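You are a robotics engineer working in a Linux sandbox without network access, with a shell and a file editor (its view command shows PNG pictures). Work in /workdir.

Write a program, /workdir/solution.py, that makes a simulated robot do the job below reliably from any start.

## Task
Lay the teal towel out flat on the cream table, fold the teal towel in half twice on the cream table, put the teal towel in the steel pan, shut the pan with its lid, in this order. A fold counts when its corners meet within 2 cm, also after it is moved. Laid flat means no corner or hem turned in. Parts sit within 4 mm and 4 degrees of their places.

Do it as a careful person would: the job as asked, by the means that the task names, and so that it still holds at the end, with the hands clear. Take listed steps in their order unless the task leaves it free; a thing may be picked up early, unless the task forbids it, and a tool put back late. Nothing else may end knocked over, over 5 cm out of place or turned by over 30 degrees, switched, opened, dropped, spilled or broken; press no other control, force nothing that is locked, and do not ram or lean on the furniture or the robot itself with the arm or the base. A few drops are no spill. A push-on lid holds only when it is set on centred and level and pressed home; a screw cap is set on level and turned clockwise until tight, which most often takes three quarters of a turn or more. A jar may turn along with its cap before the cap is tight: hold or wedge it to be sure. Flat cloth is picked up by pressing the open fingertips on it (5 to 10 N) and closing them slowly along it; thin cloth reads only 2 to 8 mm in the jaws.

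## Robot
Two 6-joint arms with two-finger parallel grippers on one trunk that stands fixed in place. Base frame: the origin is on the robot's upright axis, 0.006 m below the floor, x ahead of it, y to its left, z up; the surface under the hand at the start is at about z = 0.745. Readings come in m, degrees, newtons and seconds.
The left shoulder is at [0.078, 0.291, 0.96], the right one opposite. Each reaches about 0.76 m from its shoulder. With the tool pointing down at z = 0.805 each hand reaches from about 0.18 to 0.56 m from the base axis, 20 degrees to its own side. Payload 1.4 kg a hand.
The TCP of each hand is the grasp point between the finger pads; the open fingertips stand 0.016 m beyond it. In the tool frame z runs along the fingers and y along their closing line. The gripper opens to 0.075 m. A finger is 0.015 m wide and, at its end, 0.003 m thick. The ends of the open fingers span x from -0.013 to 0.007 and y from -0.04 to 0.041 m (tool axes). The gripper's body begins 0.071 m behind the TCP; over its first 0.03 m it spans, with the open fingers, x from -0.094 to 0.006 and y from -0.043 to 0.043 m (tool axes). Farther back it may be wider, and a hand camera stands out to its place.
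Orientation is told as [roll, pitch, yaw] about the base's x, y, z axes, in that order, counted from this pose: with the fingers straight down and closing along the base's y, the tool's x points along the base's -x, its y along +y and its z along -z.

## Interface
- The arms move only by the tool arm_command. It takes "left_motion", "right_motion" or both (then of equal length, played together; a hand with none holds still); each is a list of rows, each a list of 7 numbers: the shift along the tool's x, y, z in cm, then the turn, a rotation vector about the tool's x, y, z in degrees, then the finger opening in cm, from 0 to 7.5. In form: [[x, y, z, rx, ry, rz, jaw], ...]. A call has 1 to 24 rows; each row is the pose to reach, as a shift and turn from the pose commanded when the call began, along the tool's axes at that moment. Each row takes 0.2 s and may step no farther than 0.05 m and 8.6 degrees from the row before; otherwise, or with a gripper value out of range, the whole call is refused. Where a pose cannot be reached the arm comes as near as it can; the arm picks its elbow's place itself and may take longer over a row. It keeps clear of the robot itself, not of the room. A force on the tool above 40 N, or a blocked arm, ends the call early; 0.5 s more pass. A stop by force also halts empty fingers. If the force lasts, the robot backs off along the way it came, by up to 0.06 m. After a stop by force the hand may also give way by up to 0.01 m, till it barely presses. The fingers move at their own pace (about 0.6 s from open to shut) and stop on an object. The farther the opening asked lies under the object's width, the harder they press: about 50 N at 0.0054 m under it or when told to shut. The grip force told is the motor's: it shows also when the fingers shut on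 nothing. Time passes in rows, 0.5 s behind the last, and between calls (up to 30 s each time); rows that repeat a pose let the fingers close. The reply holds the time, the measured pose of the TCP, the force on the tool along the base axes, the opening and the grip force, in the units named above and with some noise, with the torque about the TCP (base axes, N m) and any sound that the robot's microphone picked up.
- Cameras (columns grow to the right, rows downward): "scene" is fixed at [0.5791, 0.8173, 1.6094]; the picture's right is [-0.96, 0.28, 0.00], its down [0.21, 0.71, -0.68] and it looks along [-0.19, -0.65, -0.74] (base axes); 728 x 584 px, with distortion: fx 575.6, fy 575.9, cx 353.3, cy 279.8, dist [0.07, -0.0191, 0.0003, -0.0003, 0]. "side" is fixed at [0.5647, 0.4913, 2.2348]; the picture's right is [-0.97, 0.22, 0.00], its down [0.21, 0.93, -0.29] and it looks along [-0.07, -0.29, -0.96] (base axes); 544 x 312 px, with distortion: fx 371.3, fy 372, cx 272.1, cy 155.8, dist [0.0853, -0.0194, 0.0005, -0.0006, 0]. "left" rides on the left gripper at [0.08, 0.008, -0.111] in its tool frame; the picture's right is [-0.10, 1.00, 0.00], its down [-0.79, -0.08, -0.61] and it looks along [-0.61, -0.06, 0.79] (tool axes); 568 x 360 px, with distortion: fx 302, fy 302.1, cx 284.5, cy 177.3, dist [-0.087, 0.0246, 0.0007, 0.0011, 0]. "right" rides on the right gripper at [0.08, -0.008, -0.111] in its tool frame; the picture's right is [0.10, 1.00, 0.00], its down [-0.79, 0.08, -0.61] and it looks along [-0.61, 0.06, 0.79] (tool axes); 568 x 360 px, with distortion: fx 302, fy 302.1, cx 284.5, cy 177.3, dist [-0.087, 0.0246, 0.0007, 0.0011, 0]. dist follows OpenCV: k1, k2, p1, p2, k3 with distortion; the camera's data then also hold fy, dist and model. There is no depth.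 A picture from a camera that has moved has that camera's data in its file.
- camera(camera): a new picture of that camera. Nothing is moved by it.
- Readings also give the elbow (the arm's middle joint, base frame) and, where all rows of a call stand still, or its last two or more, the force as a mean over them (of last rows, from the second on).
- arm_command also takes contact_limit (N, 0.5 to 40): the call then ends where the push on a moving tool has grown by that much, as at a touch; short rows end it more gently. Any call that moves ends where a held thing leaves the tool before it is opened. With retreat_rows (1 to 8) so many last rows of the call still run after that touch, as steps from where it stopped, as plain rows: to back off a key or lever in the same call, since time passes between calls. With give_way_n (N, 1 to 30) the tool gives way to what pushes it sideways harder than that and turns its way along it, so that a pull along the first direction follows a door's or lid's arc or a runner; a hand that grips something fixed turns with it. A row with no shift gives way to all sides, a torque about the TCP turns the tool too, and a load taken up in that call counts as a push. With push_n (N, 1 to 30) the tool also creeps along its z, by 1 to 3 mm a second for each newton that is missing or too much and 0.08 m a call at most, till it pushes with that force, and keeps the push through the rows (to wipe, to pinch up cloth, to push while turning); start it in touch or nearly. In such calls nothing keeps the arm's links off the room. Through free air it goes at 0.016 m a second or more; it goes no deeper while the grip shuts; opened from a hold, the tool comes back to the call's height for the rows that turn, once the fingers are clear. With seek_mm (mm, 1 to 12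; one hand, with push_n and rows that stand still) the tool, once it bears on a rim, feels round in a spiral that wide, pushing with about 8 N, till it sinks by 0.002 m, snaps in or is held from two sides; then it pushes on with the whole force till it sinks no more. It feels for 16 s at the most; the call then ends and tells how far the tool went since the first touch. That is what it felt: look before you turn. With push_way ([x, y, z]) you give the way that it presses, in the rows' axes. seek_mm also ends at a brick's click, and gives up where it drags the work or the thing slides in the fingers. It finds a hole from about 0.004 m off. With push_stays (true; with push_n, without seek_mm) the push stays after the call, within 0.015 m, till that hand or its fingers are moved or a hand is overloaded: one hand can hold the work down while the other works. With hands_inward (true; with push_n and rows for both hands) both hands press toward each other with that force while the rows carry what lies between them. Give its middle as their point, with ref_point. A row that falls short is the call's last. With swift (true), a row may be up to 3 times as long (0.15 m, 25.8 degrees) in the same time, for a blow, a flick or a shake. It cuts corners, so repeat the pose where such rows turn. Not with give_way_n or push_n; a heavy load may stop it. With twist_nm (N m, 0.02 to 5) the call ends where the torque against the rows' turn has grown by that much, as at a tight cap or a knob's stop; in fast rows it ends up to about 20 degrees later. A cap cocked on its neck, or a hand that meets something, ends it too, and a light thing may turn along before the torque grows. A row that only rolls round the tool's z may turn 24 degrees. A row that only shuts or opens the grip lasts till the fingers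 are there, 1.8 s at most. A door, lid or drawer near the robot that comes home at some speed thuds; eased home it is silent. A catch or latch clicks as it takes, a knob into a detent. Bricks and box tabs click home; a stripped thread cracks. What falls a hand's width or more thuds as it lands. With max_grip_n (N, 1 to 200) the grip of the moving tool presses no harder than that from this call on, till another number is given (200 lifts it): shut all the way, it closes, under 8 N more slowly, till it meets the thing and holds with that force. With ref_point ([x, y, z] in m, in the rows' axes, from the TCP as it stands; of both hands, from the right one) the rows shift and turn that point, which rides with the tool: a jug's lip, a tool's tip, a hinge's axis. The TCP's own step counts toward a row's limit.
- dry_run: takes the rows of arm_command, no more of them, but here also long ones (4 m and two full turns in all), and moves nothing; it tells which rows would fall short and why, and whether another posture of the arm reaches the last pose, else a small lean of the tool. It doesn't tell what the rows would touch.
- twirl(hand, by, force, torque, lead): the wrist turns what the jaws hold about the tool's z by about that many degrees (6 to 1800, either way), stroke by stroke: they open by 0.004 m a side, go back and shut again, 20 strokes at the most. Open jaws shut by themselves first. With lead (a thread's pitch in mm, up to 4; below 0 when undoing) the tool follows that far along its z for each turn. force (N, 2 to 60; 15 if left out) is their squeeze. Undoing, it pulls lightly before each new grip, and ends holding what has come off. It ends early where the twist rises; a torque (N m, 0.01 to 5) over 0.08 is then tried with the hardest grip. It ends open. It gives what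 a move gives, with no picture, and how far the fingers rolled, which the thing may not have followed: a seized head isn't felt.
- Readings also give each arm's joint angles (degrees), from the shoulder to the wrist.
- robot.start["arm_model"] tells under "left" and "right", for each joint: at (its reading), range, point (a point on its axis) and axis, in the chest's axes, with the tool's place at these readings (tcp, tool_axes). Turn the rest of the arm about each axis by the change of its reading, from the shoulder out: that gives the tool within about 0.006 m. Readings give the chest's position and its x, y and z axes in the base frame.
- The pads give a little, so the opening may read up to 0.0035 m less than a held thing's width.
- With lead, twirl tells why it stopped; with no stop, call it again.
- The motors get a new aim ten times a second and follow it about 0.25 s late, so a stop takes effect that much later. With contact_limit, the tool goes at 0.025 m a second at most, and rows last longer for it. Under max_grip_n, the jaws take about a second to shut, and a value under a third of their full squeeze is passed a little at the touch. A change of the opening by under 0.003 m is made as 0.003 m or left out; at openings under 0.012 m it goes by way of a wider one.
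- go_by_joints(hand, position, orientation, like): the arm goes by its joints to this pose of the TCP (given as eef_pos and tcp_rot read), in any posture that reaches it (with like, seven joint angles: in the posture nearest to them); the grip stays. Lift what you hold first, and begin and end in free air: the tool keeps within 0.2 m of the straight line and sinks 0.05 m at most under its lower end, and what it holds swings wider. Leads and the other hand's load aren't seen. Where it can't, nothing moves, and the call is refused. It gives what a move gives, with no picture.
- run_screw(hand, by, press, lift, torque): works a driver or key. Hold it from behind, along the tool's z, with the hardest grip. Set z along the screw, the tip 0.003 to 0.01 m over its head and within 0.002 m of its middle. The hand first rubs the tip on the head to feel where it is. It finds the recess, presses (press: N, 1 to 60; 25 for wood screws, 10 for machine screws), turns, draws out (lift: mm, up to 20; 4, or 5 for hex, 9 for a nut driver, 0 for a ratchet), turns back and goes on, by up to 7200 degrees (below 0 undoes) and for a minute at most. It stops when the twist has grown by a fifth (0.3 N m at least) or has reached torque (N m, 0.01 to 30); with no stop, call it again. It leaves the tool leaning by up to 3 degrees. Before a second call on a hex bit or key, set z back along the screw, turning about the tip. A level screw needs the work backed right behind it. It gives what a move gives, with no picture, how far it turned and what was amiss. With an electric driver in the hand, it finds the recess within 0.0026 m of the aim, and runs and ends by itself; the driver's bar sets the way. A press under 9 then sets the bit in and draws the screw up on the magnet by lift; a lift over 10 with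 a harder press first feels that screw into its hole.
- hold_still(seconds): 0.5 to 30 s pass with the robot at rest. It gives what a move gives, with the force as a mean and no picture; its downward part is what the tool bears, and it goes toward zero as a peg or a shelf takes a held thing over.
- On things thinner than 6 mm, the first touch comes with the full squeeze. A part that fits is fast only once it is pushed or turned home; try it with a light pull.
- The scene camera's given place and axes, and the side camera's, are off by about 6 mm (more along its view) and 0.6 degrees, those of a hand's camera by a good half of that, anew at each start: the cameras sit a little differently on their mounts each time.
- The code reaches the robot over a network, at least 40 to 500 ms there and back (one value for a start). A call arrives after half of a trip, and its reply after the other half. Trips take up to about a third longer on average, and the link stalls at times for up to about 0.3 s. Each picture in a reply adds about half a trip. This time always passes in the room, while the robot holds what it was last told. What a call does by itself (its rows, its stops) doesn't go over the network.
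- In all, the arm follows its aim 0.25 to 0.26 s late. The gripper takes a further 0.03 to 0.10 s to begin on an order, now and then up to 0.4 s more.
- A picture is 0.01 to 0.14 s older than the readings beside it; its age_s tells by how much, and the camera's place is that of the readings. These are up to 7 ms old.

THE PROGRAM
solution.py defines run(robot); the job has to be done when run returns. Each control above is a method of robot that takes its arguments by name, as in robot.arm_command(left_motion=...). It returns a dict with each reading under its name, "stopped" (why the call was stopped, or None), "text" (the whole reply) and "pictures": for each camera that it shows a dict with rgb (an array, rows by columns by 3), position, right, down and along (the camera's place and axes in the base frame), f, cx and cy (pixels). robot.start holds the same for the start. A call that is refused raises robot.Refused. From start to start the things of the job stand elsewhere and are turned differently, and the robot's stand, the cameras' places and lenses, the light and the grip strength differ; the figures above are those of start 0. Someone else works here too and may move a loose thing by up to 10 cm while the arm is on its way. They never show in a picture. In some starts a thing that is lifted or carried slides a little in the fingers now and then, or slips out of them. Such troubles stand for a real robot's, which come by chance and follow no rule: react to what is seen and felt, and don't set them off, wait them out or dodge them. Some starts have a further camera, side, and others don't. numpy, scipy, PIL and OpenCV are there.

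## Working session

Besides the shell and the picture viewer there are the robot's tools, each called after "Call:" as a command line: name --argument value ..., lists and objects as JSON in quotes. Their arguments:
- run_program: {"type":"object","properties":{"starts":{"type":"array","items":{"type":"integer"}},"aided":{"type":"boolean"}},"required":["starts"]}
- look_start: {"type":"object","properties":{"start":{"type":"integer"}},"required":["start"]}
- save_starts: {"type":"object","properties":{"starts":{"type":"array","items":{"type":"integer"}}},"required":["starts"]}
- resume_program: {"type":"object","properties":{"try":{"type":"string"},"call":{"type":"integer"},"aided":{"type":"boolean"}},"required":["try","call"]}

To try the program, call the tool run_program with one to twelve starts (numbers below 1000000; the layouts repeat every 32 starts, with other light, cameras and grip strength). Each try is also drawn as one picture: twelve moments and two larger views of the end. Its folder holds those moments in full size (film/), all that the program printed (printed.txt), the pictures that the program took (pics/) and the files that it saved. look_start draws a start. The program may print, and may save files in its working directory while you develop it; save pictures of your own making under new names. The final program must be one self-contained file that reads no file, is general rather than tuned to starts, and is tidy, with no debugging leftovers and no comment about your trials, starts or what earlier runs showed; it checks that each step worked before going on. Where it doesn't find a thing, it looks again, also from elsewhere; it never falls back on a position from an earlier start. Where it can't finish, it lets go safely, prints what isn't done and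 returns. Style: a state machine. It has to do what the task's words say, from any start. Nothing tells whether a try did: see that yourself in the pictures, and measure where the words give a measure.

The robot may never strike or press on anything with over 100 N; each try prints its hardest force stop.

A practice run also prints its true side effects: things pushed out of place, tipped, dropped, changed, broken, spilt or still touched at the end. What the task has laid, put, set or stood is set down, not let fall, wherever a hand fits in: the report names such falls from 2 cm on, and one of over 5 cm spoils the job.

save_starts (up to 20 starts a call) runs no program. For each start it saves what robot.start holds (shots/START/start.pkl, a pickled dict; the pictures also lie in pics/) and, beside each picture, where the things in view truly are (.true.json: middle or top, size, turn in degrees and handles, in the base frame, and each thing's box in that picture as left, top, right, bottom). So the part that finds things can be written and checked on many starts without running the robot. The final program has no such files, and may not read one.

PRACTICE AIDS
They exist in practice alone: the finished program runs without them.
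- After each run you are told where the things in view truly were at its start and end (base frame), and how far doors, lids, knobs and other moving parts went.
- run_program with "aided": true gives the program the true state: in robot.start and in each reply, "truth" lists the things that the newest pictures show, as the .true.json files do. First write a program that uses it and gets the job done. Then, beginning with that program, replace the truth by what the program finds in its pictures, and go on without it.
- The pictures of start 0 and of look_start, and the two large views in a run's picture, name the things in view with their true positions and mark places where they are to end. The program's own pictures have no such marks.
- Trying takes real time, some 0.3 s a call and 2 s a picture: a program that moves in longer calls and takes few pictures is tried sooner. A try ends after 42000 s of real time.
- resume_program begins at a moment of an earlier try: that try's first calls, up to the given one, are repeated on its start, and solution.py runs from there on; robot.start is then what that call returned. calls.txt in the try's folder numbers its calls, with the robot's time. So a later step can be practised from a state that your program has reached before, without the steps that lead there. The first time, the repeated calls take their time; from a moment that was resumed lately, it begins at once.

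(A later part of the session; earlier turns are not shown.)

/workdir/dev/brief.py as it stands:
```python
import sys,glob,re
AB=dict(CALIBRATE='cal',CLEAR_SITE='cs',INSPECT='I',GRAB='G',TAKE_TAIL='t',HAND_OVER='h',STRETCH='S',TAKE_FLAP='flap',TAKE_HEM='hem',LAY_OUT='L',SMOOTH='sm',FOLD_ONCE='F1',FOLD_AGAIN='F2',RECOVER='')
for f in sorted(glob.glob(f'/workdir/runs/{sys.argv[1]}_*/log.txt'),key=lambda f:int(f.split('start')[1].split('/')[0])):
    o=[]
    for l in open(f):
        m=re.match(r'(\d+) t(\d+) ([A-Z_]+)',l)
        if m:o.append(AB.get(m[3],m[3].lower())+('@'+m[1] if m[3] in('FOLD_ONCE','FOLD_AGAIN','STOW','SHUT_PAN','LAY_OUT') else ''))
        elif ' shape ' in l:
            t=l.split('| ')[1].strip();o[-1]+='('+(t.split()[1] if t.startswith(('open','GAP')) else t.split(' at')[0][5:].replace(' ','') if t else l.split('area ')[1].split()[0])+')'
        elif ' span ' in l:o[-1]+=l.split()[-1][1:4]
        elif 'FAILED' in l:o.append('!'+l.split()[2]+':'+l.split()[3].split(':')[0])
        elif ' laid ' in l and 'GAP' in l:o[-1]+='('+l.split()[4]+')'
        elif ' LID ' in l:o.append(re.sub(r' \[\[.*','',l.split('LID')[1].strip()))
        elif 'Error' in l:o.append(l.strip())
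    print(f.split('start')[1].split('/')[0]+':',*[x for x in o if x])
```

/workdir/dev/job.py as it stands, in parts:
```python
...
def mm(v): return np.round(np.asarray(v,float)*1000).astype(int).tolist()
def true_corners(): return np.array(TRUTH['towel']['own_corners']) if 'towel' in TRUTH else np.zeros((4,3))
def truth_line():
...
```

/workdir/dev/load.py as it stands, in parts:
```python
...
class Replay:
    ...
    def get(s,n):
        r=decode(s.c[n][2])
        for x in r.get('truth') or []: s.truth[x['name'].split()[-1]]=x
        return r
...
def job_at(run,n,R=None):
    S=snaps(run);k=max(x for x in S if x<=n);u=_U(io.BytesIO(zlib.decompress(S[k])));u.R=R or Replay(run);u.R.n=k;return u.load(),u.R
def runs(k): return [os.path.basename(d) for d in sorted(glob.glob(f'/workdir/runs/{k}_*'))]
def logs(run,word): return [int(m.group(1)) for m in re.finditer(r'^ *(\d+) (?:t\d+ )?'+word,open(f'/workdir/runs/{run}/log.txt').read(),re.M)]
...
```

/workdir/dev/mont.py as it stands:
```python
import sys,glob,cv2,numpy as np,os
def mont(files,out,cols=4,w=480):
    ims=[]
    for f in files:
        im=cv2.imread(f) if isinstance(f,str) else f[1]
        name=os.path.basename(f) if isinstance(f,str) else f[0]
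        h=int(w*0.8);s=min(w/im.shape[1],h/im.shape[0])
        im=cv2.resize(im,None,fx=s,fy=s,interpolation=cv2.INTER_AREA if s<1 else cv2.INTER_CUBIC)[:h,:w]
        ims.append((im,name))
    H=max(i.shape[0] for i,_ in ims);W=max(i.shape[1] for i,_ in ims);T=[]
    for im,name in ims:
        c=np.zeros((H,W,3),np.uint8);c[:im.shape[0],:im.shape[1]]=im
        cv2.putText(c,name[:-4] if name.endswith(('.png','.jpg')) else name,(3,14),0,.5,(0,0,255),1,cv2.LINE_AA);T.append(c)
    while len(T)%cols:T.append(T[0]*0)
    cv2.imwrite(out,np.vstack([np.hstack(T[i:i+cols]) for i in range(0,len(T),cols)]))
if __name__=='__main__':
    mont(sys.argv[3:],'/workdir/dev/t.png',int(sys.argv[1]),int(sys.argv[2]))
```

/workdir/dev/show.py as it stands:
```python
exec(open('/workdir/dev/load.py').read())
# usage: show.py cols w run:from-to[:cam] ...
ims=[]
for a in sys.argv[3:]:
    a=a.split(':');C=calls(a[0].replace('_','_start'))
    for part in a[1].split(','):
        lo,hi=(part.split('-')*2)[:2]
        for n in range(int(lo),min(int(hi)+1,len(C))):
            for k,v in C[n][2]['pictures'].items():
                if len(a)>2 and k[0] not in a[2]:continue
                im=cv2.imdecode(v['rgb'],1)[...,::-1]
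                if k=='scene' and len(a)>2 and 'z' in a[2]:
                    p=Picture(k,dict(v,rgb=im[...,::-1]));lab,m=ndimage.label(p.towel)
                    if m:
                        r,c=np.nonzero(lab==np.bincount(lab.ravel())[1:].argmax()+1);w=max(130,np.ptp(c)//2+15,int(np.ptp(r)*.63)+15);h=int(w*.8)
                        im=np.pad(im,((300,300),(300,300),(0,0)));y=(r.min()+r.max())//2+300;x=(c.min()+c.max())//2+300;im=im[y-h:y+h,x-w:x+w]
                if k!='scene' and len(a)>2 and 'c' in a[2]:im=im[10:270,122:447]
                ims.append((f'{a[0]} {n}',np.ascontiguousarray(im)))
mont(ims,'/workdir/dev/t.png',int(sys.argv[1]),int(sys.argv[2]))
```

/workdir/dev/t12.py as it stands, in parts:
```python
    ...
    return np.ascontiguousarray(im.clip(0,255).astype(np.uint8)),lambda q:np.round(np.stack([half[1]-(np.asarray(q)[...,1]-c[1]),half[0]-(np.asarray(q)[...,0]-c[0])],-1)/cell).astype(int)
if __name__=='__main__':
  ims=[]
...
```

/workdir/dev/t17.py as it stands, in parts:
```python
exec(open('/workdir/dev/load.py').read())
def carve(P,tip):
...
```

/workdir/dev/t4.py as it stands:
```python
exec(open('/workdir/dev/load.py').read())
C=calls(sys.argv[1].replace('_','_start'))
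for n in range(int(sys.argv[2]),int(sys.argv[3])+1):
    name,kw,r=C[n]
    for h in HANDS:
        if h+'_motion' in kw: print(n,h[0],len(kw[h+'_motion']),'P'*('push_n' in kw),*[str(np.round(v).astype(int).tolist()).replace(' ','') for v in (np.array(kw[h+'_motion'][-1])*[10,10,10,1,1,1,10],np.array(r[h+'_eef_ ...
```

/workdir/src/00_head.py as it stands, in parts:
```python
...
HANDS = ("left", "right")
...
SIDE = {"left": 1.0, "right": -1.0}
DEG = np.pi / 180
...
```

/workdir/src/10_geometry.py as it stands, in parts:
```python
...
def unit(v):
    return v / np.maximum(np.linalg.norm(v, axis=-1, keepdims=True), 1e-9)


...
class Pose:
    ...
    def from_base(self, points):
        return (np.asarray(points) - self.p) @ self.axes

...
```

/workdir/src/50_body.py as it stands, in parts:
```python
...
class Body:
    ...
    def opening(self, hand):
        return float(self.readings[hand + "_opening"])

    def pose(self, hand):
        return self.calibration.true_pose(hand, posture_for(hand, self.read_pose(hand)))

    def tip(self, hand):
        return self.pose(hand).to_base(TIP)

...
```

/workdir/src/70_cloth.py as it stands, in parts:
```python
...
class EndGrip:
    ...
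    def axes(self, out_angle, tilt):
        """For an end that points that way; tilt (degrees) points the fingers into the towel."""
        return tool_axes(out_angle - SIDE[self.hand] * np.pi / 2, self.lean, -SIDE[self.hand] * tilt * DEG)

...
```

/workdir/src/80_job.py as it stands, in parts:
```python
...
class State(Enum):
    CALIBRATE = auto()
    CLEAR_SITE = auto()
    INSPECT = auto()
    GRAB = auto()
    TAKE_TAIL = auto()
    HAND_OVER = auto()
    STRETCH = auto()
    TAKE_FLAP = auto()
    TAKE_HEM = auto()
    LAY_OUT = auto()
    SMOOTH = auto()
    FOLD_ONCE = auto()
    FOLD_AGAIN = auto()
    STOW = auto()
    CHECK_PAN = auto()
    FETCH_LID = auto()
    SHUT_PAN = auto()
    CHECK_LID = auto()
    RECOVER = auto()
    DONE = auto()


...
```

Call:
run_program --starts '[0,5,7,10,12,13,17,20,23,24,27,31]' --aided true

```text
start 0: the program ran to its end; ended at 1411 s after 726 calls; force stops 0; side effects: none; picture: runs/039_start0/film.png
truly, at the start (base frame, m): teal towel middle [0.449, 0.132, 0.768], its own corners [[0.499, 0.223, 0.75], [0.488, 0.058, 0.748], [0.531, 0.117, 0.781], [0.306, 0.186, 0.748]], 26% lying open; cream table top [0.546, 0.077, 0.745], turned -91.0 degrees; steel pan top [0.512, -0.255, 0.749], turned 117.0 degrees; steel pan middle [0.512, -0.255, 0.775], turned 117.0 degrees; clear pan lid middle [0.457, 0.4, 0.765], turned -9.0 degrees
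truly, at the end (base frame, m): teal towel middle [0.35, 0.182, 0.757], its own corners [[0.41, 0.067, 0.748], [0.425, 0.099, 0.764], [0.415, 0.071, 0.758], [0.421, 0.076, 0.752]], 27% lying open; cream table top [0.546, 0.077, 0.745], turned -91.0 degrees; steel pan top [0.512, -0.255, 0.749], turned 117.0 degrees; steel pan middle [0.512, -0.255, 0.775], turned 117.0 degrees; clear pan lid middle [0.371, 0.589, 0.765], turned 88.0 degrees

start 5: the program ran to its end; ended at 1383 s after 694 calls; force stops 0; side effects: none; picture: runs/039_start5/film.png
truly, at the start (base frame, m): teal towel middle [0.39, -0.049, 0.765], its own corners [[0.485, 0.003, 0.748], [0.389, -0.13, 0.746], [0.431, -0.076, 0.801], [0.293, 0.061, 0.746]], 26% lying open; cream table top [0.492, -0.074, 0.743], turned -100.0 degrees; steel pan top [0.372, -0.375, 0.747], turned -84.0 degrees; steel pan middle [0.372, -0.375, 0.773], turned -84.0 degrees; clear pan lid middle [0.555, 0.262, 0.763], turned 105.0 degrees
truly, at the end (base frame, m): teal towel middle [0.394, -0.379, 0.759], its own corners [[0.296, -0.456, 0.763], [0.292, -0.449, 0.755], [0.296, -0.446, 0.75], [0.304, -0.453, 0.77]], 26% lying open; cream table top [0.492, -0.074, 0.743], turned -100.0 degrees; steel pan top [0.372, -0.375, 0.747], turned -84.0 degrees; steel pan middle [0.372, -0.375, 0.773], turned -84.0 degrees; clear pan lid middle [0.371, -0.375, 0.815], turned 96.0 degrees

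start 7: the program ran to its end; ended at 1405 s after 759 calls; force stops 0; side effects: none; picture: runs/039_start7/film.png
truly, at the start (base frame, m): teal towel middle [0.386, -0.153, 0.769], its own corners [[0.486, -0.11, 0.754], [0.371, -0.227, 0.751], [0.387, -0.162, 0.812], [0.295, -0.033, 0.751]], 29% lying open; cream table top [0.479, -0.13, 0.748], turned -104.0 degrees; steel pan top [0.417, -0.47, 0.752], turned 159.0 degrees; steel pan middle [0.417, -0.47, 0.778], turned 159.0 degrees; clear pan lid middle [0.438, 0.25, 0.768], turned 63.0 degrees
truly, at the end (base frame, m): teal towel middle [0.316, 0.117, 0.773], its own corners [[0.255, -0.022, 0.751], [0.346, 0.11, 0.765], [0.396, 0.198, 0.751], [0.387, 0.062, 0.751]], 24% lying open; cream table top [0.479, -0.13, 0.748], turned -104.0 degrees; steel pan top [0.417, -0.47, 0.752], turned 159.0 degrees; steel pan middle [0.417, -0.47, 0.778], turned 159.0 degrees; clear pan lid middle [0.429, 0.392, 0.768], turned 78.0 degrees

start 10: the program ran to its end; ended at 1208 s after 754 calls; force stops 0; side effects: none; picture: runs/039_start10/film.png
truly, at the start (base frame, m): teal towel middle [0.51, 0.039, 0.767], its own corners [[0.606, 0.085, 0.748], [0.495, -0.044, 0.747], [0.572, -0.012, 0.768], [0.417, 0.159, 0.747]], 25% lying open; cream table top [0.615, 0.056, 0.744], turned -96.0 degrees; steel pan top [0.453, -0.368, 0.748], turned -48.0 degrees; steel pan middle [0.453, -0.368, 0.774], turned -48.0 degrees; clear pan lid middle [0.645, 0.416, 0.764], turned -63.0 degrees
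truly, at the end (base frame, m): teal towel middle [0.48, -0.37, 0.76], its own corners [[0.431, -0.48, 0.751], [0.431, -0.476, 0.771], [0.432, -0.485, 0.766], [0.426, -0.477, 0.76]], 26% lying open; cream table top [0.615, 0.056, 0.744], turned -96.0 degrees; steel pan top [0.453, -0.368, 0.748], turned -48.0 degrees; steel pan middle [0.453, -0.368, 0.774], turned -48.0 degrees; clear pan lid middle [0.459, -0.364, 0.82], turned -48.0 degrees

start 12: the program ran to its end; ended at 1422 s after 926 calls; force stops 1, the hardest at 40 N; side effects: none; picture: runs/039_start12/film.png
truly, at the start (base frame, m): teal towel middle [0.359, 0.009, 0.757], its own corners [[0.448, 0.074, 0.743], [0.373, -0.072, 0.739], [0.388, -0.008, 0.803], [0.244, 0.102, 0.739]], 28% lying open; cream table top [0.509, 0.016, 0.736], turned -89.0 degrees; steel pan top [0.5, -0.321, 0.74], turned -63.0 degrees; steel pan middle [0.5, -0.321, 0.766], turned -63.0 degrees; clear pan lid middle [0.411, 0.368, 0.756], turned 151.0 degrees
truly, at the end (base frame, m): teal towel middle [0.518, -0.333, 0.757], its own corners [[0.421, -0.424, 0.746], [0.465, -0.43, 0.756], [0.444, -0.426, 0.755], [0.438, -0.413, 0.754]], 25% lying open; cream table top [0.509, 0.016, 0.736], turned -89.0 degrees; steel pan top [0.5, -0.321, 0.74], turned -63.0 degrees; steel pan middle [0.5, -0.321, 0.766], turned -63.0 degrees; clear pan lid middle [0.366, -0.015, 0.756], turned 118.0 degrees

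start 13: the program ran to its end; ended at 1415 s after 832 calls; force stops 1, the hardest at 40 N; side effects: none; picture: runs/039_start13/film.png
truly, at the start (base frame, m): teal towel middle [0.403, -0.096, 0.769], its own corners [[0.509, -0.074, 0.752], [0.396, -0.17, 0.757], [0.444, -0.146, 0.795], [0.339, 0.039, 0.749]], 26% lying open; cream table top [0.46, -0.186, 0.746], turned -103.0 degrees; steel pan top [0.393, -0.519, 0.75], turned 102.0 degrees; steel pan middle [0.393, -0.519, 0.776], turned 102.0 degrees; clear pan lid middle [0.473, 0.18, 0.766], turned -21.0 degrees
truly, at the end (base frame, m): teal towel middle [0.345, 0.079, 0.759], its own corners [[0.388, -0.047, 0.749], [0.476, 0.104, 0.749], [0.386, -0.061, 0.753], [0.391, -0.029, 0.755]], 33% lying open; cream table top [0.46, -0.186, 0.746], turned -103.0 degrees; steel pan top [0.393, -0.519, 0.75], turned 102.0 degrees; steel pan middle [0.393, -0.519, 0.776], turned 102.0 degrees; clear pan lid middle [0.401, 0.364, 0.766], turned 69.0 degrees

start 17: the program ran to its end; ended at 1410 s after 849 calls; force stops 0; side effects: none; picture: runs/039_start17/film.png
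truly, at the start (base frame, m): teal towel middle [0.447, 0.029, 0.768], its own corners [[0.547, 0.065, 0.751], [0.446, -0.044, 0.755], [0.499, -0.02, 0.782], [0.365, 0.157, 0.748]], 26% lying open; cream table top [0.481, -0.008, 0.745], turned -99.0 degrees; steel pan top [0.423, -0.362, 0.749], turned -43.0 degrees; steel pan middle [0.423, -0.362, 0.775], turned -43.0 degrees; clear pan lid middle [0.577, 0.355, 0.765], turned -15.0 degrees
truly, at the end (base frame, m): teal towel middle [0.344, 0.117, 0.752], its own corners [[0.416, -0.102, 0.754], [0.397, 0.335, 0.755], [0.406, 0.34, 0.748], [0.406, -0.104, 0.748]], 51% lying open; cream table top [0.481, -0.008, 0.745], turned -99.0 degrees; steel pan top [0.423, -0.362, 0.749], turned -43.0 degrees; steel pan middle [0.423, -0.362, 0.775], turned -43.0 degrees; clear pan lid middle [0.38, 0.54, 0.765], turned -90.0 degrees

start 20: the program ran to its end; ended at 1412 s after 622 calls; force stops 0; side effects: none; picture: runs/039_start20/film.png
truly, at the start (base frame, m): teal towel middle [0.373, 0.063, 0.757], its own corners [[0.44, 0.149, 0.74], [0.406, -0.012, 0.737], [0.422, 0.055, 0.793], [0.24, 0.125, 0.738]], 26% lying open; cream table top [0.477, 0.082, 0.735], turned -76.0 degrees; steel pan top [0.567, -0.218, 0.739], turned -179.0 degrees; steel pan middle [0.567, -0.218, 0.765], turned -179.0 degrees; clear pan lid middle [0.321, 0.413, 0.755], turned 166.0 degrees
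truly, at the end (base frame, m): teal towel middle [0.344, 0.202, 0.74], its own corners [[0.413, -0.021, 0.738], [0.407, 0.417, 0.739], [0.395, 0.426, 0.747], [0.415, -0.014, 0.748]], 51% lying open; cream table top [0.477, 0.082, 0.735], turned -76.0 degrees; steel pan top [0.567, -0.218, 0.739], turned -179.0 degrees; steel pan middle [0.567, -0.218, 0.765], turned -179.0 degrees; clear pan lid middle [0.385, 0.573, 0.755], turned 99.0 degrees

start 23: the program ran to its end; ended at 1406 s after 815 calls; force stops 0; side effects: none; picture: runs/039_start23/film.png
truly, at the start (base frame, m): teal towel middle [0.31, -0.004, 0.767], its own corners [[0.375, 0.079, 0.749], [0.34, -0.083, 0.748], [0.366, -0.021, 0.798], [0.176, 0.063, 0.748]], 26% lying open; cream table top [0.473, -0.051, 0.745], turned -90.0 degrees; steel pan top [0.37, -0.416, 0.749], turned -87.0 degrees; steel pan middle [0.37, -0.416, 0.775], turned -87.0 degrees; clear pan lid middle [0.46, 0.363, 0.765], turned 90.0 degrees
truly, at the end (base frame, m): teal towel middle [0.384, -0.42, 0.763], its own corners [[0.272, -0.481, 0.758], [0.279, -0.486, 0.76], [0.285, -0.475, 0.774], [0.277, -0.479, 0.752]], 27% lying open; cream table top [0.473, -0.051, 0.745], turned -90.0 degrees; steel pan top [0.37, -0.416, 0.749], turned -87.0 degrees; steel pan middle [0.37, -0.416, 0.775], turned -87.0 degrees; clear pan lid middle [0.458, 0.458, 0.765], turned 90.0 degrees

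start 24: the program ran to its end; ended at 1382 s after 727 calls; force stops 1, the hardest at 40 N; side effects: face towel is still touched; picture: runs/039_start24/film.png
truly, at the start (base frame, m): teal towel middle [0.437, -0.075, 0.753], its own corners [[0.529, -0.014, 0.739], [0.459, -0.146, 0.744], [0.478, -0.098, 0.775], [0.329, 0.025, 0.735]], 27% lying open; cream table top [0.542, -0.101, 0.732], turned -96.0 degrees; steel pan top [0.54, -0.413, 0.736], turned 85.0 degrees; steel pan middle [0.54, -0.413, 0.762], turned 85.0 degrees; clear pan lid middle [0.543, 0.237, 0.752], turned 129.0 degrees
truly, at the end (base frame, m): teal towel middle [0.171, 0.338, 1.005], its own corners [[0.211, 0.335, 0.871], [0.189, 0.322, 0.826], [0.191, 0.3, 0.898], [0.244, 0.379, 0.985]], 14% lying open; cream table top [0.542, -0.101, 0.732], turned -96.0 degrees; steel pan top [0.54, -0.413, 0.736], turned 85.0 degrees; steel pan middle [0.54, -0.413, 0.762], turned 85.0 degrees; clear pan lid middle [0.451, 0.408, 0.752], turned 84.0 degrees

start 27: the program ran to its end; ended at 1407 s after 816 calls; force stops 0; side effects: face towel is still touched; picture: runs/039_start27/film.png
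truly, at the start (base frame, m): teal towel middle [0.54, 0.102, 0.754], its own corners [[0.628, 0.17, 0.739], [0.554, 0.024, 0.736], [0.562, 0.088, 0.799], [0.425, 0.194, 0.736]], 29% lying open; cream table top [0.622, 0.024, 0.733], turned -99.0 degrees; steel pan top [0.422, -0.379, 0.737], turned 180.0 degrees; steel pan middle [0.422, -0.379, 0.763], turned 180.0 degrees; clear pan lid middle [0.605, 0.461, 0.753], turned 82.0 degrees
truly, at the end (base frame, m): teal towel middle [0.252, 0.372, 1.258], its own corners [[0.218, 0.463, 1.179], [0.201, 0.406, 1.094], [0.112, 0.315, 1.321], [0.231, 0.286, 1.249]], 24% lying open; cream table top [0.622, 0.024, 0.733], turned -99.0 degrees; steel pan top [0.422, -0.379, 0.737], turned 180.0 degrees; steel pan middle [0.422, -0.379, 0.763], turned 180.0 degrees; clear pan lid middle [0.516, 0.525, 0.753], turned 82.0 degrees

start 31: the program ran to its end; ended at 1459 s after 683 calls; force stops 0; side effects: face towel is still touched; picture: runs/039_start31/film.png
truly, at the start (base frame, m): teal towel middle [0.463, -0.028, 0.762], its own corners [[0.561, 0.025, 0.745], [0.481, -0.107, 0.751], [0.488, -0.05, 0.802], [0.362, 0.075, 0.742]], 27% lying open; cream table top [0.491, -0.037, 0.739], turned -93.0 degrees; steel pan top [0.441, -0.39, 0.743], turned 159.0 degrees; steel pan middle [0.441, -0.39, 0.769], turned 159.0 degrees; clear pan lid middle [0.499, 0.315, 0.759], turned 145.0 degrees
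truly, at the end (base frame, m): teal towel middle [0.324, 0.312, 0.874], its own corners [[0.432, 0.265, 0.742], [0.227, 0.328, 0.971], [0.232, 0.315, 0.853], [0.359, 0.196, 0.742]], 17% lying open; cream table top [0.491, -0.037, 0.739], turned -93.0 degrees; steel pan top [0.441, -0.39, 0.743], turned 159.0 degrees; steel pan middle [0.441, -0.39, 0.769], turned 159.0 degrees; clear pan lid middle [0.445, 0.48, 0.759], turned 93.0 degrees
```

```bash
cd /workdir; python dev/brief.py 039 | sed 's/cal cs cs //' | cut -c1-620
```

```text
0: I(0.26) G t h t S.49 flap L@184.37 I(0.61) G t h t S.39 h t !284:corner cs I(0.21) G t !332:__init__ cs I(0.22) G t h t S.51 flap L@450.37 I(0.99) F1@466 I([7,1,8][-22,-3,18]) F2@502 I(0.36) G t S.41 h t S.49 flap L@634.38 I(1.0) sm I(1.0) F1@661 I([-13,6,13][10,7,2]) F2@698
5: I(0.26) G t !86:corner cs I(0.21) G t !132:__init__ cs I(0.25) G t S.40 h t S.46 flap L@248.40 I(1.0) F1@266 I([-15,-8,5][8,-7,5]) F2@299 I(0.34) G t S.42 h t !395:corner cs I(0.24) G t !439:corner cs I(0.3) G t S.51 flap L@523.38 I(1.0) F1@539 I([2,4,5][9,-1,5]) F2@573 I(12) stow@607(13) check_pan fetch_lid fetch_lid shut_pan@653 check_lid [-1, 0, 42] 0.0 tilt 0 GAP 13
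7: I(0.29) G t !86:__init__ cs !94:travel cs I(0.35) G t !160:corner cs I(0.18) G t !214:corner cs I(0.29) G t h t !284:corner cs I(0.24) G t S.44 h t !363:corner cs I(0.24) G t S.43 h t S.44 h t !485:corner cs I(0.17) G t !530:__init__ cs I(0.25) G t !573:corner cs I(0.39) G t h t S !656:guide cs I(0.28) G t !699:__init__ cs I(0.27) G t !743:corner cs I(0.24)
10: I(0.25) G t h t S.49 flap L@172.38 I(0.99) sm I(1.0) F1@199 I([-11,1,6][8,-6,4]) F2@236 I(0.35) G t h t !335:corner cs I(0.37) G t !379:__init__ cs I(0.23) G t h t S.44 h t S.50 flap L@518.36 I(0.95) hem L@571.37 I(0.98) sm I(1.0) F1@597 I([8,0,4][-8,0,10]) F2@633 I(15) stow@667(10) check_pan fetch_lid fetch_lid shut_pan@714 check_lid [6, 4, 46] 0.0 tilt 2 GAP 10
12: I(0.28) G t h t S.48 flap L@174.35 I(0.93) sm I(0.97) hem L@252.39 I(1.0) F1@271 I([-15,-11,7][-3,-12,10]) F2@308 I(0.36) G t S !378:guide cs I(0.45) G t S.52 flap L@461.38 I(1.0) sm I(1.0) F1@492 I([12,-6,7][-17,-2,15]) F2@528 I(0.37) G t h t S.51 flap L@658.34 I(0.99) F1@674 I([-14,6,6][-6,10,8]) G t S.52 flap L@780.38 I(1.0) sm I(1.0) F1@811 I([-12,2,9][-16,3,7]) F2@847 I(24) stow@881(44) check_pan fetch_lid
13: I(0.26) G t !87:corner cs I(0.22) G t h t S.45 h t !205:corner cs I(0.22) G t h t S.48 flap L@345.37 I(0.9) sm I(0.91) hem L@400.39 I(1.0) F1@421 I([6,0,6][-5,1,7]) G t S.51 flap L@541.38 I(1.0) F1@561 I([10,-8,3][-15,-5,9]) F2@601 I(0.33) G t S.43 h t S.51 flap L@742.38 I(0.99) F1@762 I([10,-3,3][-18,-3,8]) F2@802
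17: I(0.26) G t h !106:guide cs I(0.26) G t S.51 flap L@190.38 I(1.0) F1@206 I([-12,-1,5][-16,-1,7]) F2@244 I(21) G t !317:corner cs I([-2,-18,28][5,6,9]) G t !367:corner cs I(0.18) G t h t S.46 flap L@476.33 I(0.75) G t !529:corner cs I(0.2) G t h t !599:corner cs I(0.27) G t h t !669:corner cs I(0.19) G t h t S.51 flap L@793.36 I(0.99) F1@808
20: I(0.26) G t h t !119:corner cs I(0.21) G t !162:corner cs I(0.21) G t !204:corner cs I(0.22) G t h t S.51 flap L@312.38 I(1.0) sm I(1.0) F1@342 I([-12,9,8][2,7,10]) F2@382 !382:plan_second_fold I([-12,9,8][2,7,10]) F2@394 !394:plan_second_fold I([-12,9,8][2,7,10]) F2@406 !406:plan_second_fold I([-12,9,8][2,7,10]) F2@418 !418:plan_second_fold I([-12,9,8][2,7,10]) F2@430 !430:plan_second_fold I([-12,9,8][2,7,10]) F2@442 !442:plan_second_fold I([-12,9,8][2,7,10]) F2@454 !454:plan_second_fold I([-12,9,8][2,7,10]) F2@466 !466:plan_second_fold I([-12,9,8][2,7,10]) F2@478 !478:plan_second_fold I([-12,9,8][2,7,10]) F
23: I(0.26) G t h t S.51 flap L@151.36 I(0.87) hem L@189.38 I(1.0) sm I(1.0) F1@215 I([-20,5,6][-7,4,8]) F2@251 I(0.34) G t h t S.51 flap L@392.38 I(0.98) sm I(1.0) F1@418 I([7,-6,7][-11,-9,5]) F2@451 I(16) G t h t !549:corner cs I(0.3) G t h t S.52 flap L@664.38 I(1.0) F1@681 I([10,-6,7][-14,-8,7]) F2@716 I(15) stow@750(14) check_pan fetch_lid !788:guide I(14) stow@800 !803:plan_stowing I(14)
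24: I(0.27) G t h t S.52 flap L@154.38 I(0.98) F1@171 I([-13,5,7][-11,9,5]) F2@205 I(0.35) G t !262:__init__ cs I(0.26) G t !305:__init__ cs I(0.23) G t !364:__init__ cs I([-50,-32,6][-50,-26,2]) G t !421:corner cs I(0.29) G t h t !490:corner cs I(0.22) G t !534:__init__ cs !545:__init__ cs !553:__init__ cs !561:__init__ cs !569:__init__ cs !577:__init__ cs !585:__init__ cs !593:__init__ cs !601:__init__ cs !609:__init__ cs !617:__init__ cs !625:__init__ cs !633:__init__ cs !641:__init__ cs !649:__init__ cs !657:__init__ cs !665:__init__ cs !673:__init__ cs !681:__init__ cs !689:__init__ cs !697:__init__ cs !705:
27: I(0.29) G t h t S.52 flap L@155.36 I(0.96) sm I(1.0) F1@180 I([-19,-3,5][4,-8,4]) F2@217 I(28) G t S.44 h t !313:corner cs I(0.23) G t h t S.42 h t !426:corner cs I(0.21) G t !470:__init__ cs I(0.18) G t !525:__init__ cs I(0.19) G t !570:corner cs I(0.31) G t !627:__init__ cs I(0.25) G t !671:__init__ cs !682:__init__ cs !690:__init__ cs !698:__init__ cs !706:__init__ cs !714:__init__ cs !722:__init__ cs !730:__init__ cs !738:__init__ cs !746:__init__ cs !754:__init__ cs !762:__init__ cs !770:__init__ cs !778:__init__ cs !786:__init__ cs !794:__init__ cs !802:__init__ cs !810:__init__
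31: I(0.27) G t !90:corner cs I(0.26) G t S.51 flap L@174.36 I(0.88) sm I(0.89) hem L@220.37 I(0.99) F1@236 I([5,-14,12][-14,-13,5]) G t S.52 flap L@352.38 I(1.0) F1@369 I([4,-14,7][-21,-13,10]) F2@405 I(41) G t !466:corner cs I(0.27) G t S.40 h t !544:corner cs I(0.18) G t !587:corner cs I(0.27) G t !629:corner cs I(0.23) G t !683:corner
```

```bash
cd /workdir; for s in 7 20 24 27; do grep -E ' hang [0-9]|FAIL' runs/039_start$s/log.txt | head -16 | awk '{if($2=="hang")printf "@%s %s/%s ",$1,$3,$6; else printf "! "}'; echo; done; python dev/show.py 4 390 039_7:75-86 039_24:520-538 039_27:660-672
```

```text
@77 370/345] ! ! @151 370/374] ! @194 520/342] ! @249 285/227] @275 520/356] ! @318 455/473] @354 520/421] ! @401 520/473] @434 520/407] @476 500/363] 
@79 335/362] @110 520/485] ! @153 520/428] ! @195 520/417] ! @237 300/289] @262 520/439] ! ! ! ! ! ! ! 
@79 320/321] @104 520/511] @257 520/384] ! @296 340/125] ! @344 300/291] ! @412 520/401] ! @455 325/298] @481 520/466] ! @525 350/237] ! ! 
@77 330/336] @103 520/517] @269 515/418] @304 520/462] ! @348 355/347] @383 400/414] @417 520/425] ! @461 315/195] ! @516 345/323] ! @561 375/371] ! @606 175/163] 
```

View /workdir/dev/t.png

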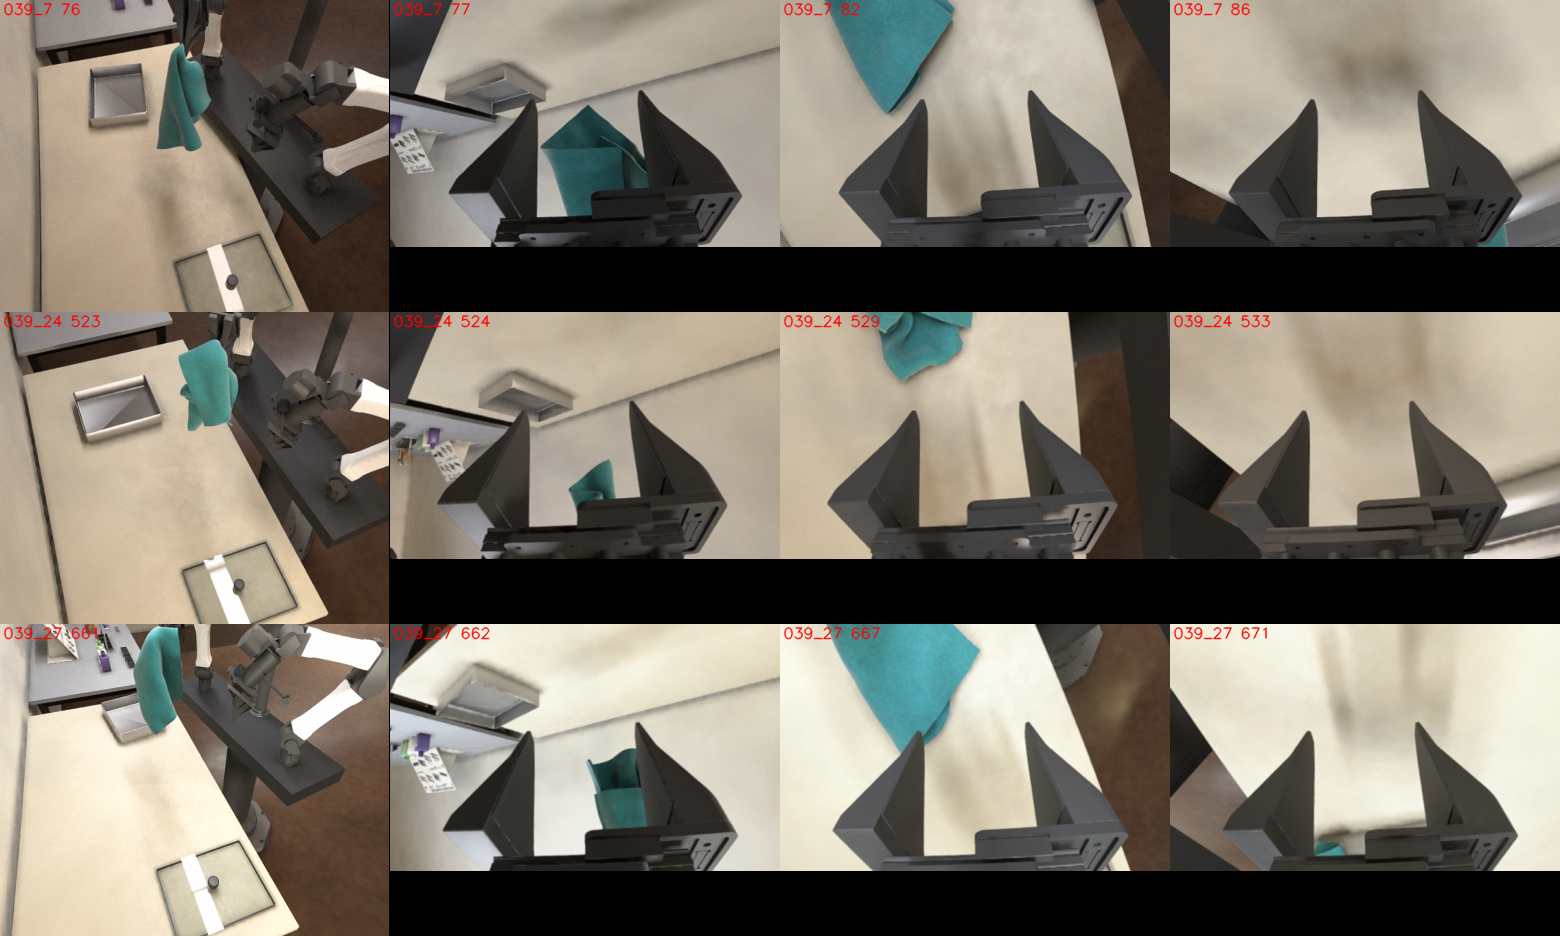

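```bash
cd /workdir; python dev/t4.py 039_7 71 94 | cut -c1-130;  python dev/t4.py 036_7 70 81 | cut -c1-130
```

```text
72 r 24  [0,68,-395,-38,-33,-57,0] [372,16,1172] [44,22,0,40,74,90,18] [-4,-3,-7] 4.8 
73 r 6  [-90,28,-90,-5,-27,-17,0] [372,17,1299] [45,13,0,38,58,90,2] [2,2,3] 4.8 
74 l 8  [67,-160,-43,17,-30,47,75] [227,166,1058] [39,-33,0,114,63,89,-2] [2,-1,4] 74.8 
78 l 8  [96,167,-23,-19,30,-52,75] [266,351,1022] [-14,-7,0,101,82,90,0] [-3,-2,-4] 74.8 
79 r 24  [364,-128,5,2,74,-1,0] [388,-138,957] [29,31,0,70,79,91,-16] [4,4,2] 4.6 
80 r 8  [45,-47,70,0,0,0,0] [390,-205,890] [20,27,0,92,61,91,-25] [2,1,0] 4.6 
81 l 12  [-33,-278,81,10,30,-45,75] [369,94,942] [16,28,0,87,72,64,74] [-4,1,-1] 74.8 
83 l 12  [-104,210,-143,-11,-29,50,75] [272,334,1023] [-9,-6,0,100,81,90,0] [2,0,1] 74.8 
84 r 9  [176,-10,-126,2,-4,54,0] [274,-335,1017] [-9,-7,0,102,80,91,0] [1,0,0] 4.6 
85 l 24  [-151,-368,177,-1,1,152,75] [489,-2,858] [41,62,0,40,76,94,-101] [3,-2,0] 74.8 
87 r 24  [-85,408,-175,-43,-26,3,0] [405,47,1188] [40,24,0,39,66,87,52] [-6,-6,-7] 4.6 
88 r 22  [104,-411,139,45,31,-1,0] [414,50,1158] [40,28,0,38,68,86,51] [-6,-4,-6] 4.6  (row 4: the arm would meet the other arm; s
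89 l 4  [2,0,-22,0,0,0,50] [490,-2,851] [41,62,0,40,76,94,-102] [1,-1,0] 49.6  (row 3: the arm would meet the other arm; short by 
90 l 4  [4,-1,-41,-6,-3,-6,25] [490,-1,851] [41,62,0,40,75,94,-102] [7,-8,0] 24.5  (row 1: the arm would meet the other arm; short
91 r 3  [-1,2,-2,0,0,0,50] [412,55,1164] [40,30,0,35,70,85,51] [-4,-1,-2] 50.3 
92 r 3  [-3,7,-5,-2,-3,0,50] [414,55,1166] [40,26,0,41,65,87,51] [-2,0,-2] 50.3 
93 l 4  [2,1,-25,0,0,0,50] [484,1,862] [41,65,0,33,83,94,-102] [-3,3,-4] 50.5 
94 l 4  [3,-5,-45,-8,-2,-6,50] [480,6,889] [40,54,0,47,74,91,-97] [9,-7,-2] 50.5 
70 r 24  [9,74,-400,-39,-33,-57,0] [368,28,1172] [45,24,0,37,74,90,19] [-4,-4,-7] 4.5 
71 r 6  [-89,29,-89,-6,-30,-17,0] [368,30,1303] [47,9,0,46,49,92,2] [4,2,6] 4.5 
72 l 6  [43,-131,-5,3,0,39,75] [248,200,1022] [28,-7,0,101,81,90,-1] [1,0,-1] 74.8 
76 l 8  [60,143,-4,-3,0,-44,75] [267,351,1022] [-14,-7,0,101,81,90,0] [-3,-2,-2] 74.8 
77 r 24  [392,-138,-17,2,77,-1,0] [386,-136,930] [29,31,0,76,73,91,-16] [5,4,0] 4.3 
78 r 3  [41,-42,44,0,0,0,0] [387,-196,888] [21,27,0,92,61,91,-24] [3,2,0] 4.5 
79 l 12  [-35,-269,81,10,30,-45,75] [371,104,945] [15,28,0,87,73,64,72] [2,0,0] 74.8 
81 l 21  [-21,-76,85,-29,-15,114,75] [427,45,862] [37,57,0,47,77,90,-20] [-4,3,-1] 74.8 
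```

```bash
cd /workdir; cat > dev/t19.py <<'E'
exec(open('/workdir/dev/load.py').read())
f=lambda v:str((np.asarray(v)*1000).round().astype(int).tolist()).replace(' ','')
def corners_at(R,n):
    while not any('towel' in x['name'] for x in (R.c[n][2].get('truth') or [])) or R.c[n][0]!='camera': n-=1
    return np.array(next(x for x in R.c[n][2]['truth'] if 'towel' in x['name'])['own_corners'])
if __name__=='__main__':
  for run in sum([runs(a) for a in sys.argv[1:]],[]):
    R=None
    for n in logs(run,'FOLD_ONCE'):
        e=[k for k in logs(run,'shape') if k>n]
        if not e:continue
        job,R=job_at(run,n,R);S=job.site;a=S.from_base(corners_at(R,n));b=S.from_base(corners_at(R,e[0]));o=[]
        for h in HANDS:
            k=np.argsort(-SIDE[h]*a[:,1])[:2];k=k[np.argsort(a[k,0])];u=unit(a[k[1]]-a[k[0]])
            ks=[j for j in range(n,e[0]) if 'push_n' in R.c[j][1] and h+'_motion' in R.c[j][1]]
            if not ks:continue
            t=[]
            for j in (ks[0],ks[-1]): job.body.readings=R.c[j][2];t.append((S.from_base(job.body.tip(h))-a[k].mean(0))@u)
            o.append(f'{h[0]} tip{f(t)} tilt{job.body.pose(h).axes[2,1]*np.sign(job.body.pose(h).axes[0,1])/DEG:.0f} lean{np.arccos(-job.body.pose(h).axes[2,2])/DEG:.0f} o{job.body.opening(h)*1000:.1f} top-bot{f(b[k[1]]-b[k[0]])}')
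        print(run[:3],run[9:],n,*o)
E
python dev/t19.py 036 039
```

```text
036 12 248 l tip[0,4] tilt1 lean2 o3.7 top-bot[8,-6,-1] r tip[2,4] tilt1 lean1 o4.1 top-bot[5,0,14]
036 17 176 l tip[2,6] tilt1 lean1 o3.9 top-bot[5,-2,11] r tip[1,6] tilt1 lean1 o4.0 top-bot[4,1,6]
036 20 166 l tip[0,2] tilt1 lean1 o4.0 top-bot[3,0,7] r tip[2,3] tilt1 lean1 o4.0 top-bot[6,5,2]
036 20 344 l tip[0,5] tilt1 lean1 o4.0 top-bot[4,-1,8] r tip[1,6] tilt2 lean2 o4.0 top-bot[12,0,2]
036 24 219 l tip[1,4] tilt1 lean1 o4.1 top-bot[8,-2,3] r tip[1,4] tilt1 lean1 o4.1 top-bot[10,-1,6]
036 24 341 l tip[0,4] tilt1 lean2 o4.3 top-bot[9,-5,1] r tip[0,5] tilt1 lean1 o4.1 top-bot[7,1,7]
036 31 173 l tip[2,6] tilt1 lean1 o4.0 top-bot[6,2,6] r tip[-1,3] tilt1 lean1 o4.3 top-bot[9,3,4]
036 31 317 l tip[2,3] tilt0 lean1 o4.0 top-bot[7,-1,6] r tip[-1,3] tilt1 lean1 o4.3 top-bot[11,3,3]
036 7 296 l tip[2,4] tilt1 lean1 o4.1 top-bot[10,-2,8] r tip[-3,3] tilt1 lean1 o4.2 top-bot[8,0,6]
036 7 414 l tip[3,3] tilt1 lean1 o4.1 top-bot[8,0,5] r tip[2,4] tilt1 lean1 o4.3 top-bot[9,2,5]
039 0 466 l tip[4,8] tilt1 lean2 o4.0 top-bot[-22,-3,18] r tip[6,8] tilt1 lean1 o4.0 top-bot[7,1,8]
039 0 661 l tip[6,10] tilt1 lean1 o3.6 top-bot[-13,6,13] r tip[5,6] tilt1 lean1 o4.0 top-bot[10,7,2]
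039 10 199 l tip[6,9] tilt1 lean2 o4.0 top-bot[8,-5,4] r tip[5,7] tilt1 lean1 o4.3 top-bot[-11,0,6]
039 10 597 l tip[4,12] tilt2 lean2 o4.0 top-bot[8,1,4] r tip[5,8] tilt1 lean2 o4.0 top-bot[-8,-1,10]
039 12 271 l tip[5,10] tilt1 lean2 o4.1 top-bot[-3,-12,10] r tip[6,10] tilt2 lean5 o3.7 top-bot[-15,-11,7]
039 12 492 l tip[5,7] tilt1 lean2 o3.7 top-bot[12,-6,7] r tip[5,9] tilt1 lean1 o4.4 top-bot[-17,-2,15]
039 12 674 l tip[7,11] tilt1 lean2 o4.4 top-bot[-14,6,6] r tip[8,11] tilt1 lean1 o3.7 top-bot[-6,10,8]
039 12 811 l tip[6,11] tilt1 lean1 o4.1 top-bot[-12,2,9] r tip[10,13] tilt1 lean1 o3.7 top-bot[-16,3,7]
039 13 421 l tip[4,4] tilt1 lean1 o4.0 top-bot[6,0,6] r tip[7,10] tilt1 lean2 o3.7 top-bot[-5,1,7]
039 13 561 l tip[4,5] tilt1 lean1 o4.0 top-bot[10,-8,3] r tip[7,10] tilt1 lean1 o4.0 top-bot[-15,-5,9]
039 13 762 l tip[4,5] tilt1 lean1 o4.0 top-bot[10,-3,3] r tip[7,11] tilt1 lean2 o3.9 top-bot[-18,-3,8]
039 17 206 l tip[7,9] tilt1 lean1 o4.3 top-bot[-12,-1,5] r tip[9,17] tilt1 lean1 o3.7 top-bot[-16,-1,7]
039 20 342 l tip[4,9] tilt1 lean2 o3.7 top-bot[-12,9,8] r tip[7,12] tilt2 lean4 o3.1 top-bot[2,7,10]
039 23 215 l tip[7,13] tilt2 lean2 o4.1 top-bot[-7,4,8] r tip[7,13] tilt1 lean1 o4.1 top-bot[-20,5,6]
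039 23 418 l tip[4,5] tilt1 lean1 o4.1 top-bot[7,-6,7] r tip[4,7] tilt1 lean1 o4.4 top-bot[-11,-9,5]
039 23 681 l tip[5,8] tilt1 lean2 o4.4 top-bot[10,-6,7] r tip[5,9] tilt1 lean2 o4.1 top-bot[-14,-8,7]
039 24 171 l tip[6,11] tilt1 lean1 o3.8 top-bot[-11,9,5] r tip[8,11] tilt0 lean1 o4.1 top-bot[-13,5,7]
039 27 180 l tip[3,4] tilt1 lean1 o4.1 top-bot[5,-8,4] r tip[5,9] tilt1 lean1 o4.1 top-bot[-19,-5,5]
039 31 236 l tip[5,6] tilt0 lean1 o4.0 top-bot[5,-14,12] r tip[5,9] tilt1 lean1 o4.0 top-bot[-14,-13,5]
039 31 369 l tip[5,6] tilt0 lean1 o4.3 top-bot[4,-14,7] r tip[6,13] tilt1 lean2 o3.5 top-bot[-21,-13,10]
039 5 266 l tip[4,6] tilt0 lean1 o3.5 top-bot[8,-7,5] r tip[6,8] tilt0 lean1 o4.5 top-bot[-15,-8,5]
039 5 539 l tip[3,4] tilt0 lean1 o4.2 top-bot[9,-1,5] r tip[3,5] tilt1 lean1 o3.8 top-bot[2,4,5]
```

```bash
cd /workdir; cat > dev/t20.py <<'E'
import sys,glob,re
for f in sorted(sum([glob.glob(f'/workdir/runs/{a}_*/log.txt') for a in sys.argv[1:]],[])):
    for l in open(f):
        l=l.replace(', ',',');w=l.split()
        if len(w)<2:continue
        if w[1]=='V':print('\n'+f.split('start')[1].split('/')[0]+'@'+w[0],*eval(l.split(' V ')[1]).values(),end=' ')
        if w[1]=='~start':print('s',w[8],end=' ')
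        if w[1]=='~grip':print(w[2],end=' ')
        if w[1]=='fold2':print('ln'+w[2],'d'+w[5],'a'+w[7],end=' ')
        if w[1]=='~top':print('| top',w[2],w[8],w[10],end=' ')
        if w[1]=='~end':print('| end',w[4],w[6],w[8],end=' ')
E
python dev/t20.py 039
```

```text
0@502 38 0.032 -32 0.008 s [22,-3,-18] o3.6 ln0 d8 a47 | top o2.4 [65,-59,-217] [-26,1,-20] | end [10,-9,9] [-9,-1,14] [118,-184,-8] 
0@698 28 0.032 -20 0 s [13,7,-13] o4.4 ln0 d19 a47 | top o4.0 [8,-21,-23] [-39,0,-17] | end [11,-9,6] [5,-4,12] [11,-28,6] 
10@236 38 0.022 -32 0 s [-9,-5,-4] o4.0 ln0 d9 a48 | top o2.6 [28,-43,-208] [-43,5,-7] | end [1,-19,12] [-3,-8,20] [95,-168,-7] 
10@633 28 0.022 -20 0.008 s [-8,1,-4] o4.0 ln0 d11 a48 | top o4.0 [-7,-2,-9] [-42,1,-17] | end [-7,2,13] [-4,11,20] [-7,-13,4] 
12@308 38 0.032 -32 0 s [3,-12,-10] o3.7 ln0 d14 a46 | top o2.7 [53,-72,-180] [-43,-6,-5] | end [-4,-14,10] [-1,-11,17] [110,-142,-13] 
12@528 38 0.032 -32 0.008 s [-12,-6,-7] o2.7 ln0 d8 a41 | top o2.7 [0,15,-215] [-39,-5,-12] | end [20,-46,16] [-6,5,8] [141,-146,-5] 
12@847 28 0.022 -32 0.008 s [12,2,-9] o4.4 ln0 d16 a44 | top o4.4 [7,-19,-21] [-34,-1,-20] | end [-16,-2,9] [-7,1,13] [10,-18,6] 
13@601 38 0.022 -32 0 s [-10,-8,-3] o4.0 ln0 d12 a44 | top o2.9 [40,-74,-183] [-46,-1,-8] | end [0,-13,9] [-2,-9,15] [78,-173,-12] 
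13@802 38 0.032 -20 0 s [-10,-3,-3] o4.0 ln0 d10 a43 | top o2.9 [29,-68,-181] [-50,1,-5] | end [3,-18,9] [-2,14,7] [91,-164,-4] 
17@244 28 0.032 -20 0.008 s [12,-1,-5] o3.9 ln0 d9 a47 | top o3.7 [10,-9,-8] [-34,-1,-10] | end [-14,-1,8] [-7,1,13] [12,-11,3] 
20@382 38 0.032 -20 0.008 
20@394 38 0.022 -20 0.008 
20@406 28 0.032 -20 0.008 
20@418 38 0.022 -20 0.008 
20@430 38 0.022 -20 0 
20@442 28 0.022 -32 0 
20@454 28 0.032 -32 0.008 
20@466 38 0.022 -20 0 
20@478 28 0.022 -32 0.008 
20@490 38 0.022 -20 0 
20@502 38 0.032 -20 0.008 
20@514 28 0.032 -32 0 
20@526 38 0.022 -32 0.008 
20@538 28 0.022 -32 0.008 
20@550 38 0.032 -20 0 
20@562 38 0.022 -32 0.008 
20@574 28 0.032 -20 0 
20@586 28 0.022 -32 0 
20@598 28 0.022 -32 0.008 
20@610 28 0.032 -20 0 
23@251 38 0.022 -32 0.008 s [7,4,-8] o3.7 ln0 d7 a43 | top o2.4 [57,-68,-205] [-40,-4,-14] | end [-1,-28,7] [-4,0,7] [99,-186,-6] 
23@451 38 0.022 -20 0 s [-7,-6,-7] o4.4 ln0 d15 a44 | top o4.4 [-9,-7,-4] [-44,-1,-6] | end [-8,8,6] [-3,0,12] [-6,-8,8] 
23@716 28 0.032 -20 0.008 s [-10,-6,-7] o4.4 ln0 d15 a44 | top o4.4 [-12,-3,-6] [-44,3,-11] | end [-8,4,6] [0,1,12] [-10,-11,11] 
24@205 38 0.032 -20 0 s [11,9,-5] o13.9 ln0 d21 a42 | top o13.9 [-31,24,-209] [-41,5,-14] | end [17,-40,9] [-11,4,8] [134,-157,-1] 
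27@217 28 0.022 -20 0 s [-5,-8,-4] o4.4 ln0 d14 a43 | top o4.1 [-7,-2,-11] [-47,12,-6] | end [-18,5,10] [6,-3,17] [-5,-14,6] 
31@405 28 0.032 -32 0.008 s [-4,-14,-7] o4.3 ln0 d16 a42 | top o4.0 [-10,-14,-10] [-51,7,-8] | end [-19,11,12] [9,-9,14] [-7,-14,14] 
5@299 38 0.022 -20 0.008 s [-8,-7,-5] o3.2 ln0 d15 a46 | top o2.6 [35,-86,-183] [-49,-1,-14] | end [-6,-7,8] [0,1,17] [87,-168,-14] 
5@573 28 0.032 -32 0.008 s [-9,-1,-5] o4.2 ln0 d12 a43 | top o4.2 [-5,-20,-3] [-42,-16,-10] | end [2,-4,7] [4,0,13] [-3,-12,11] 
```

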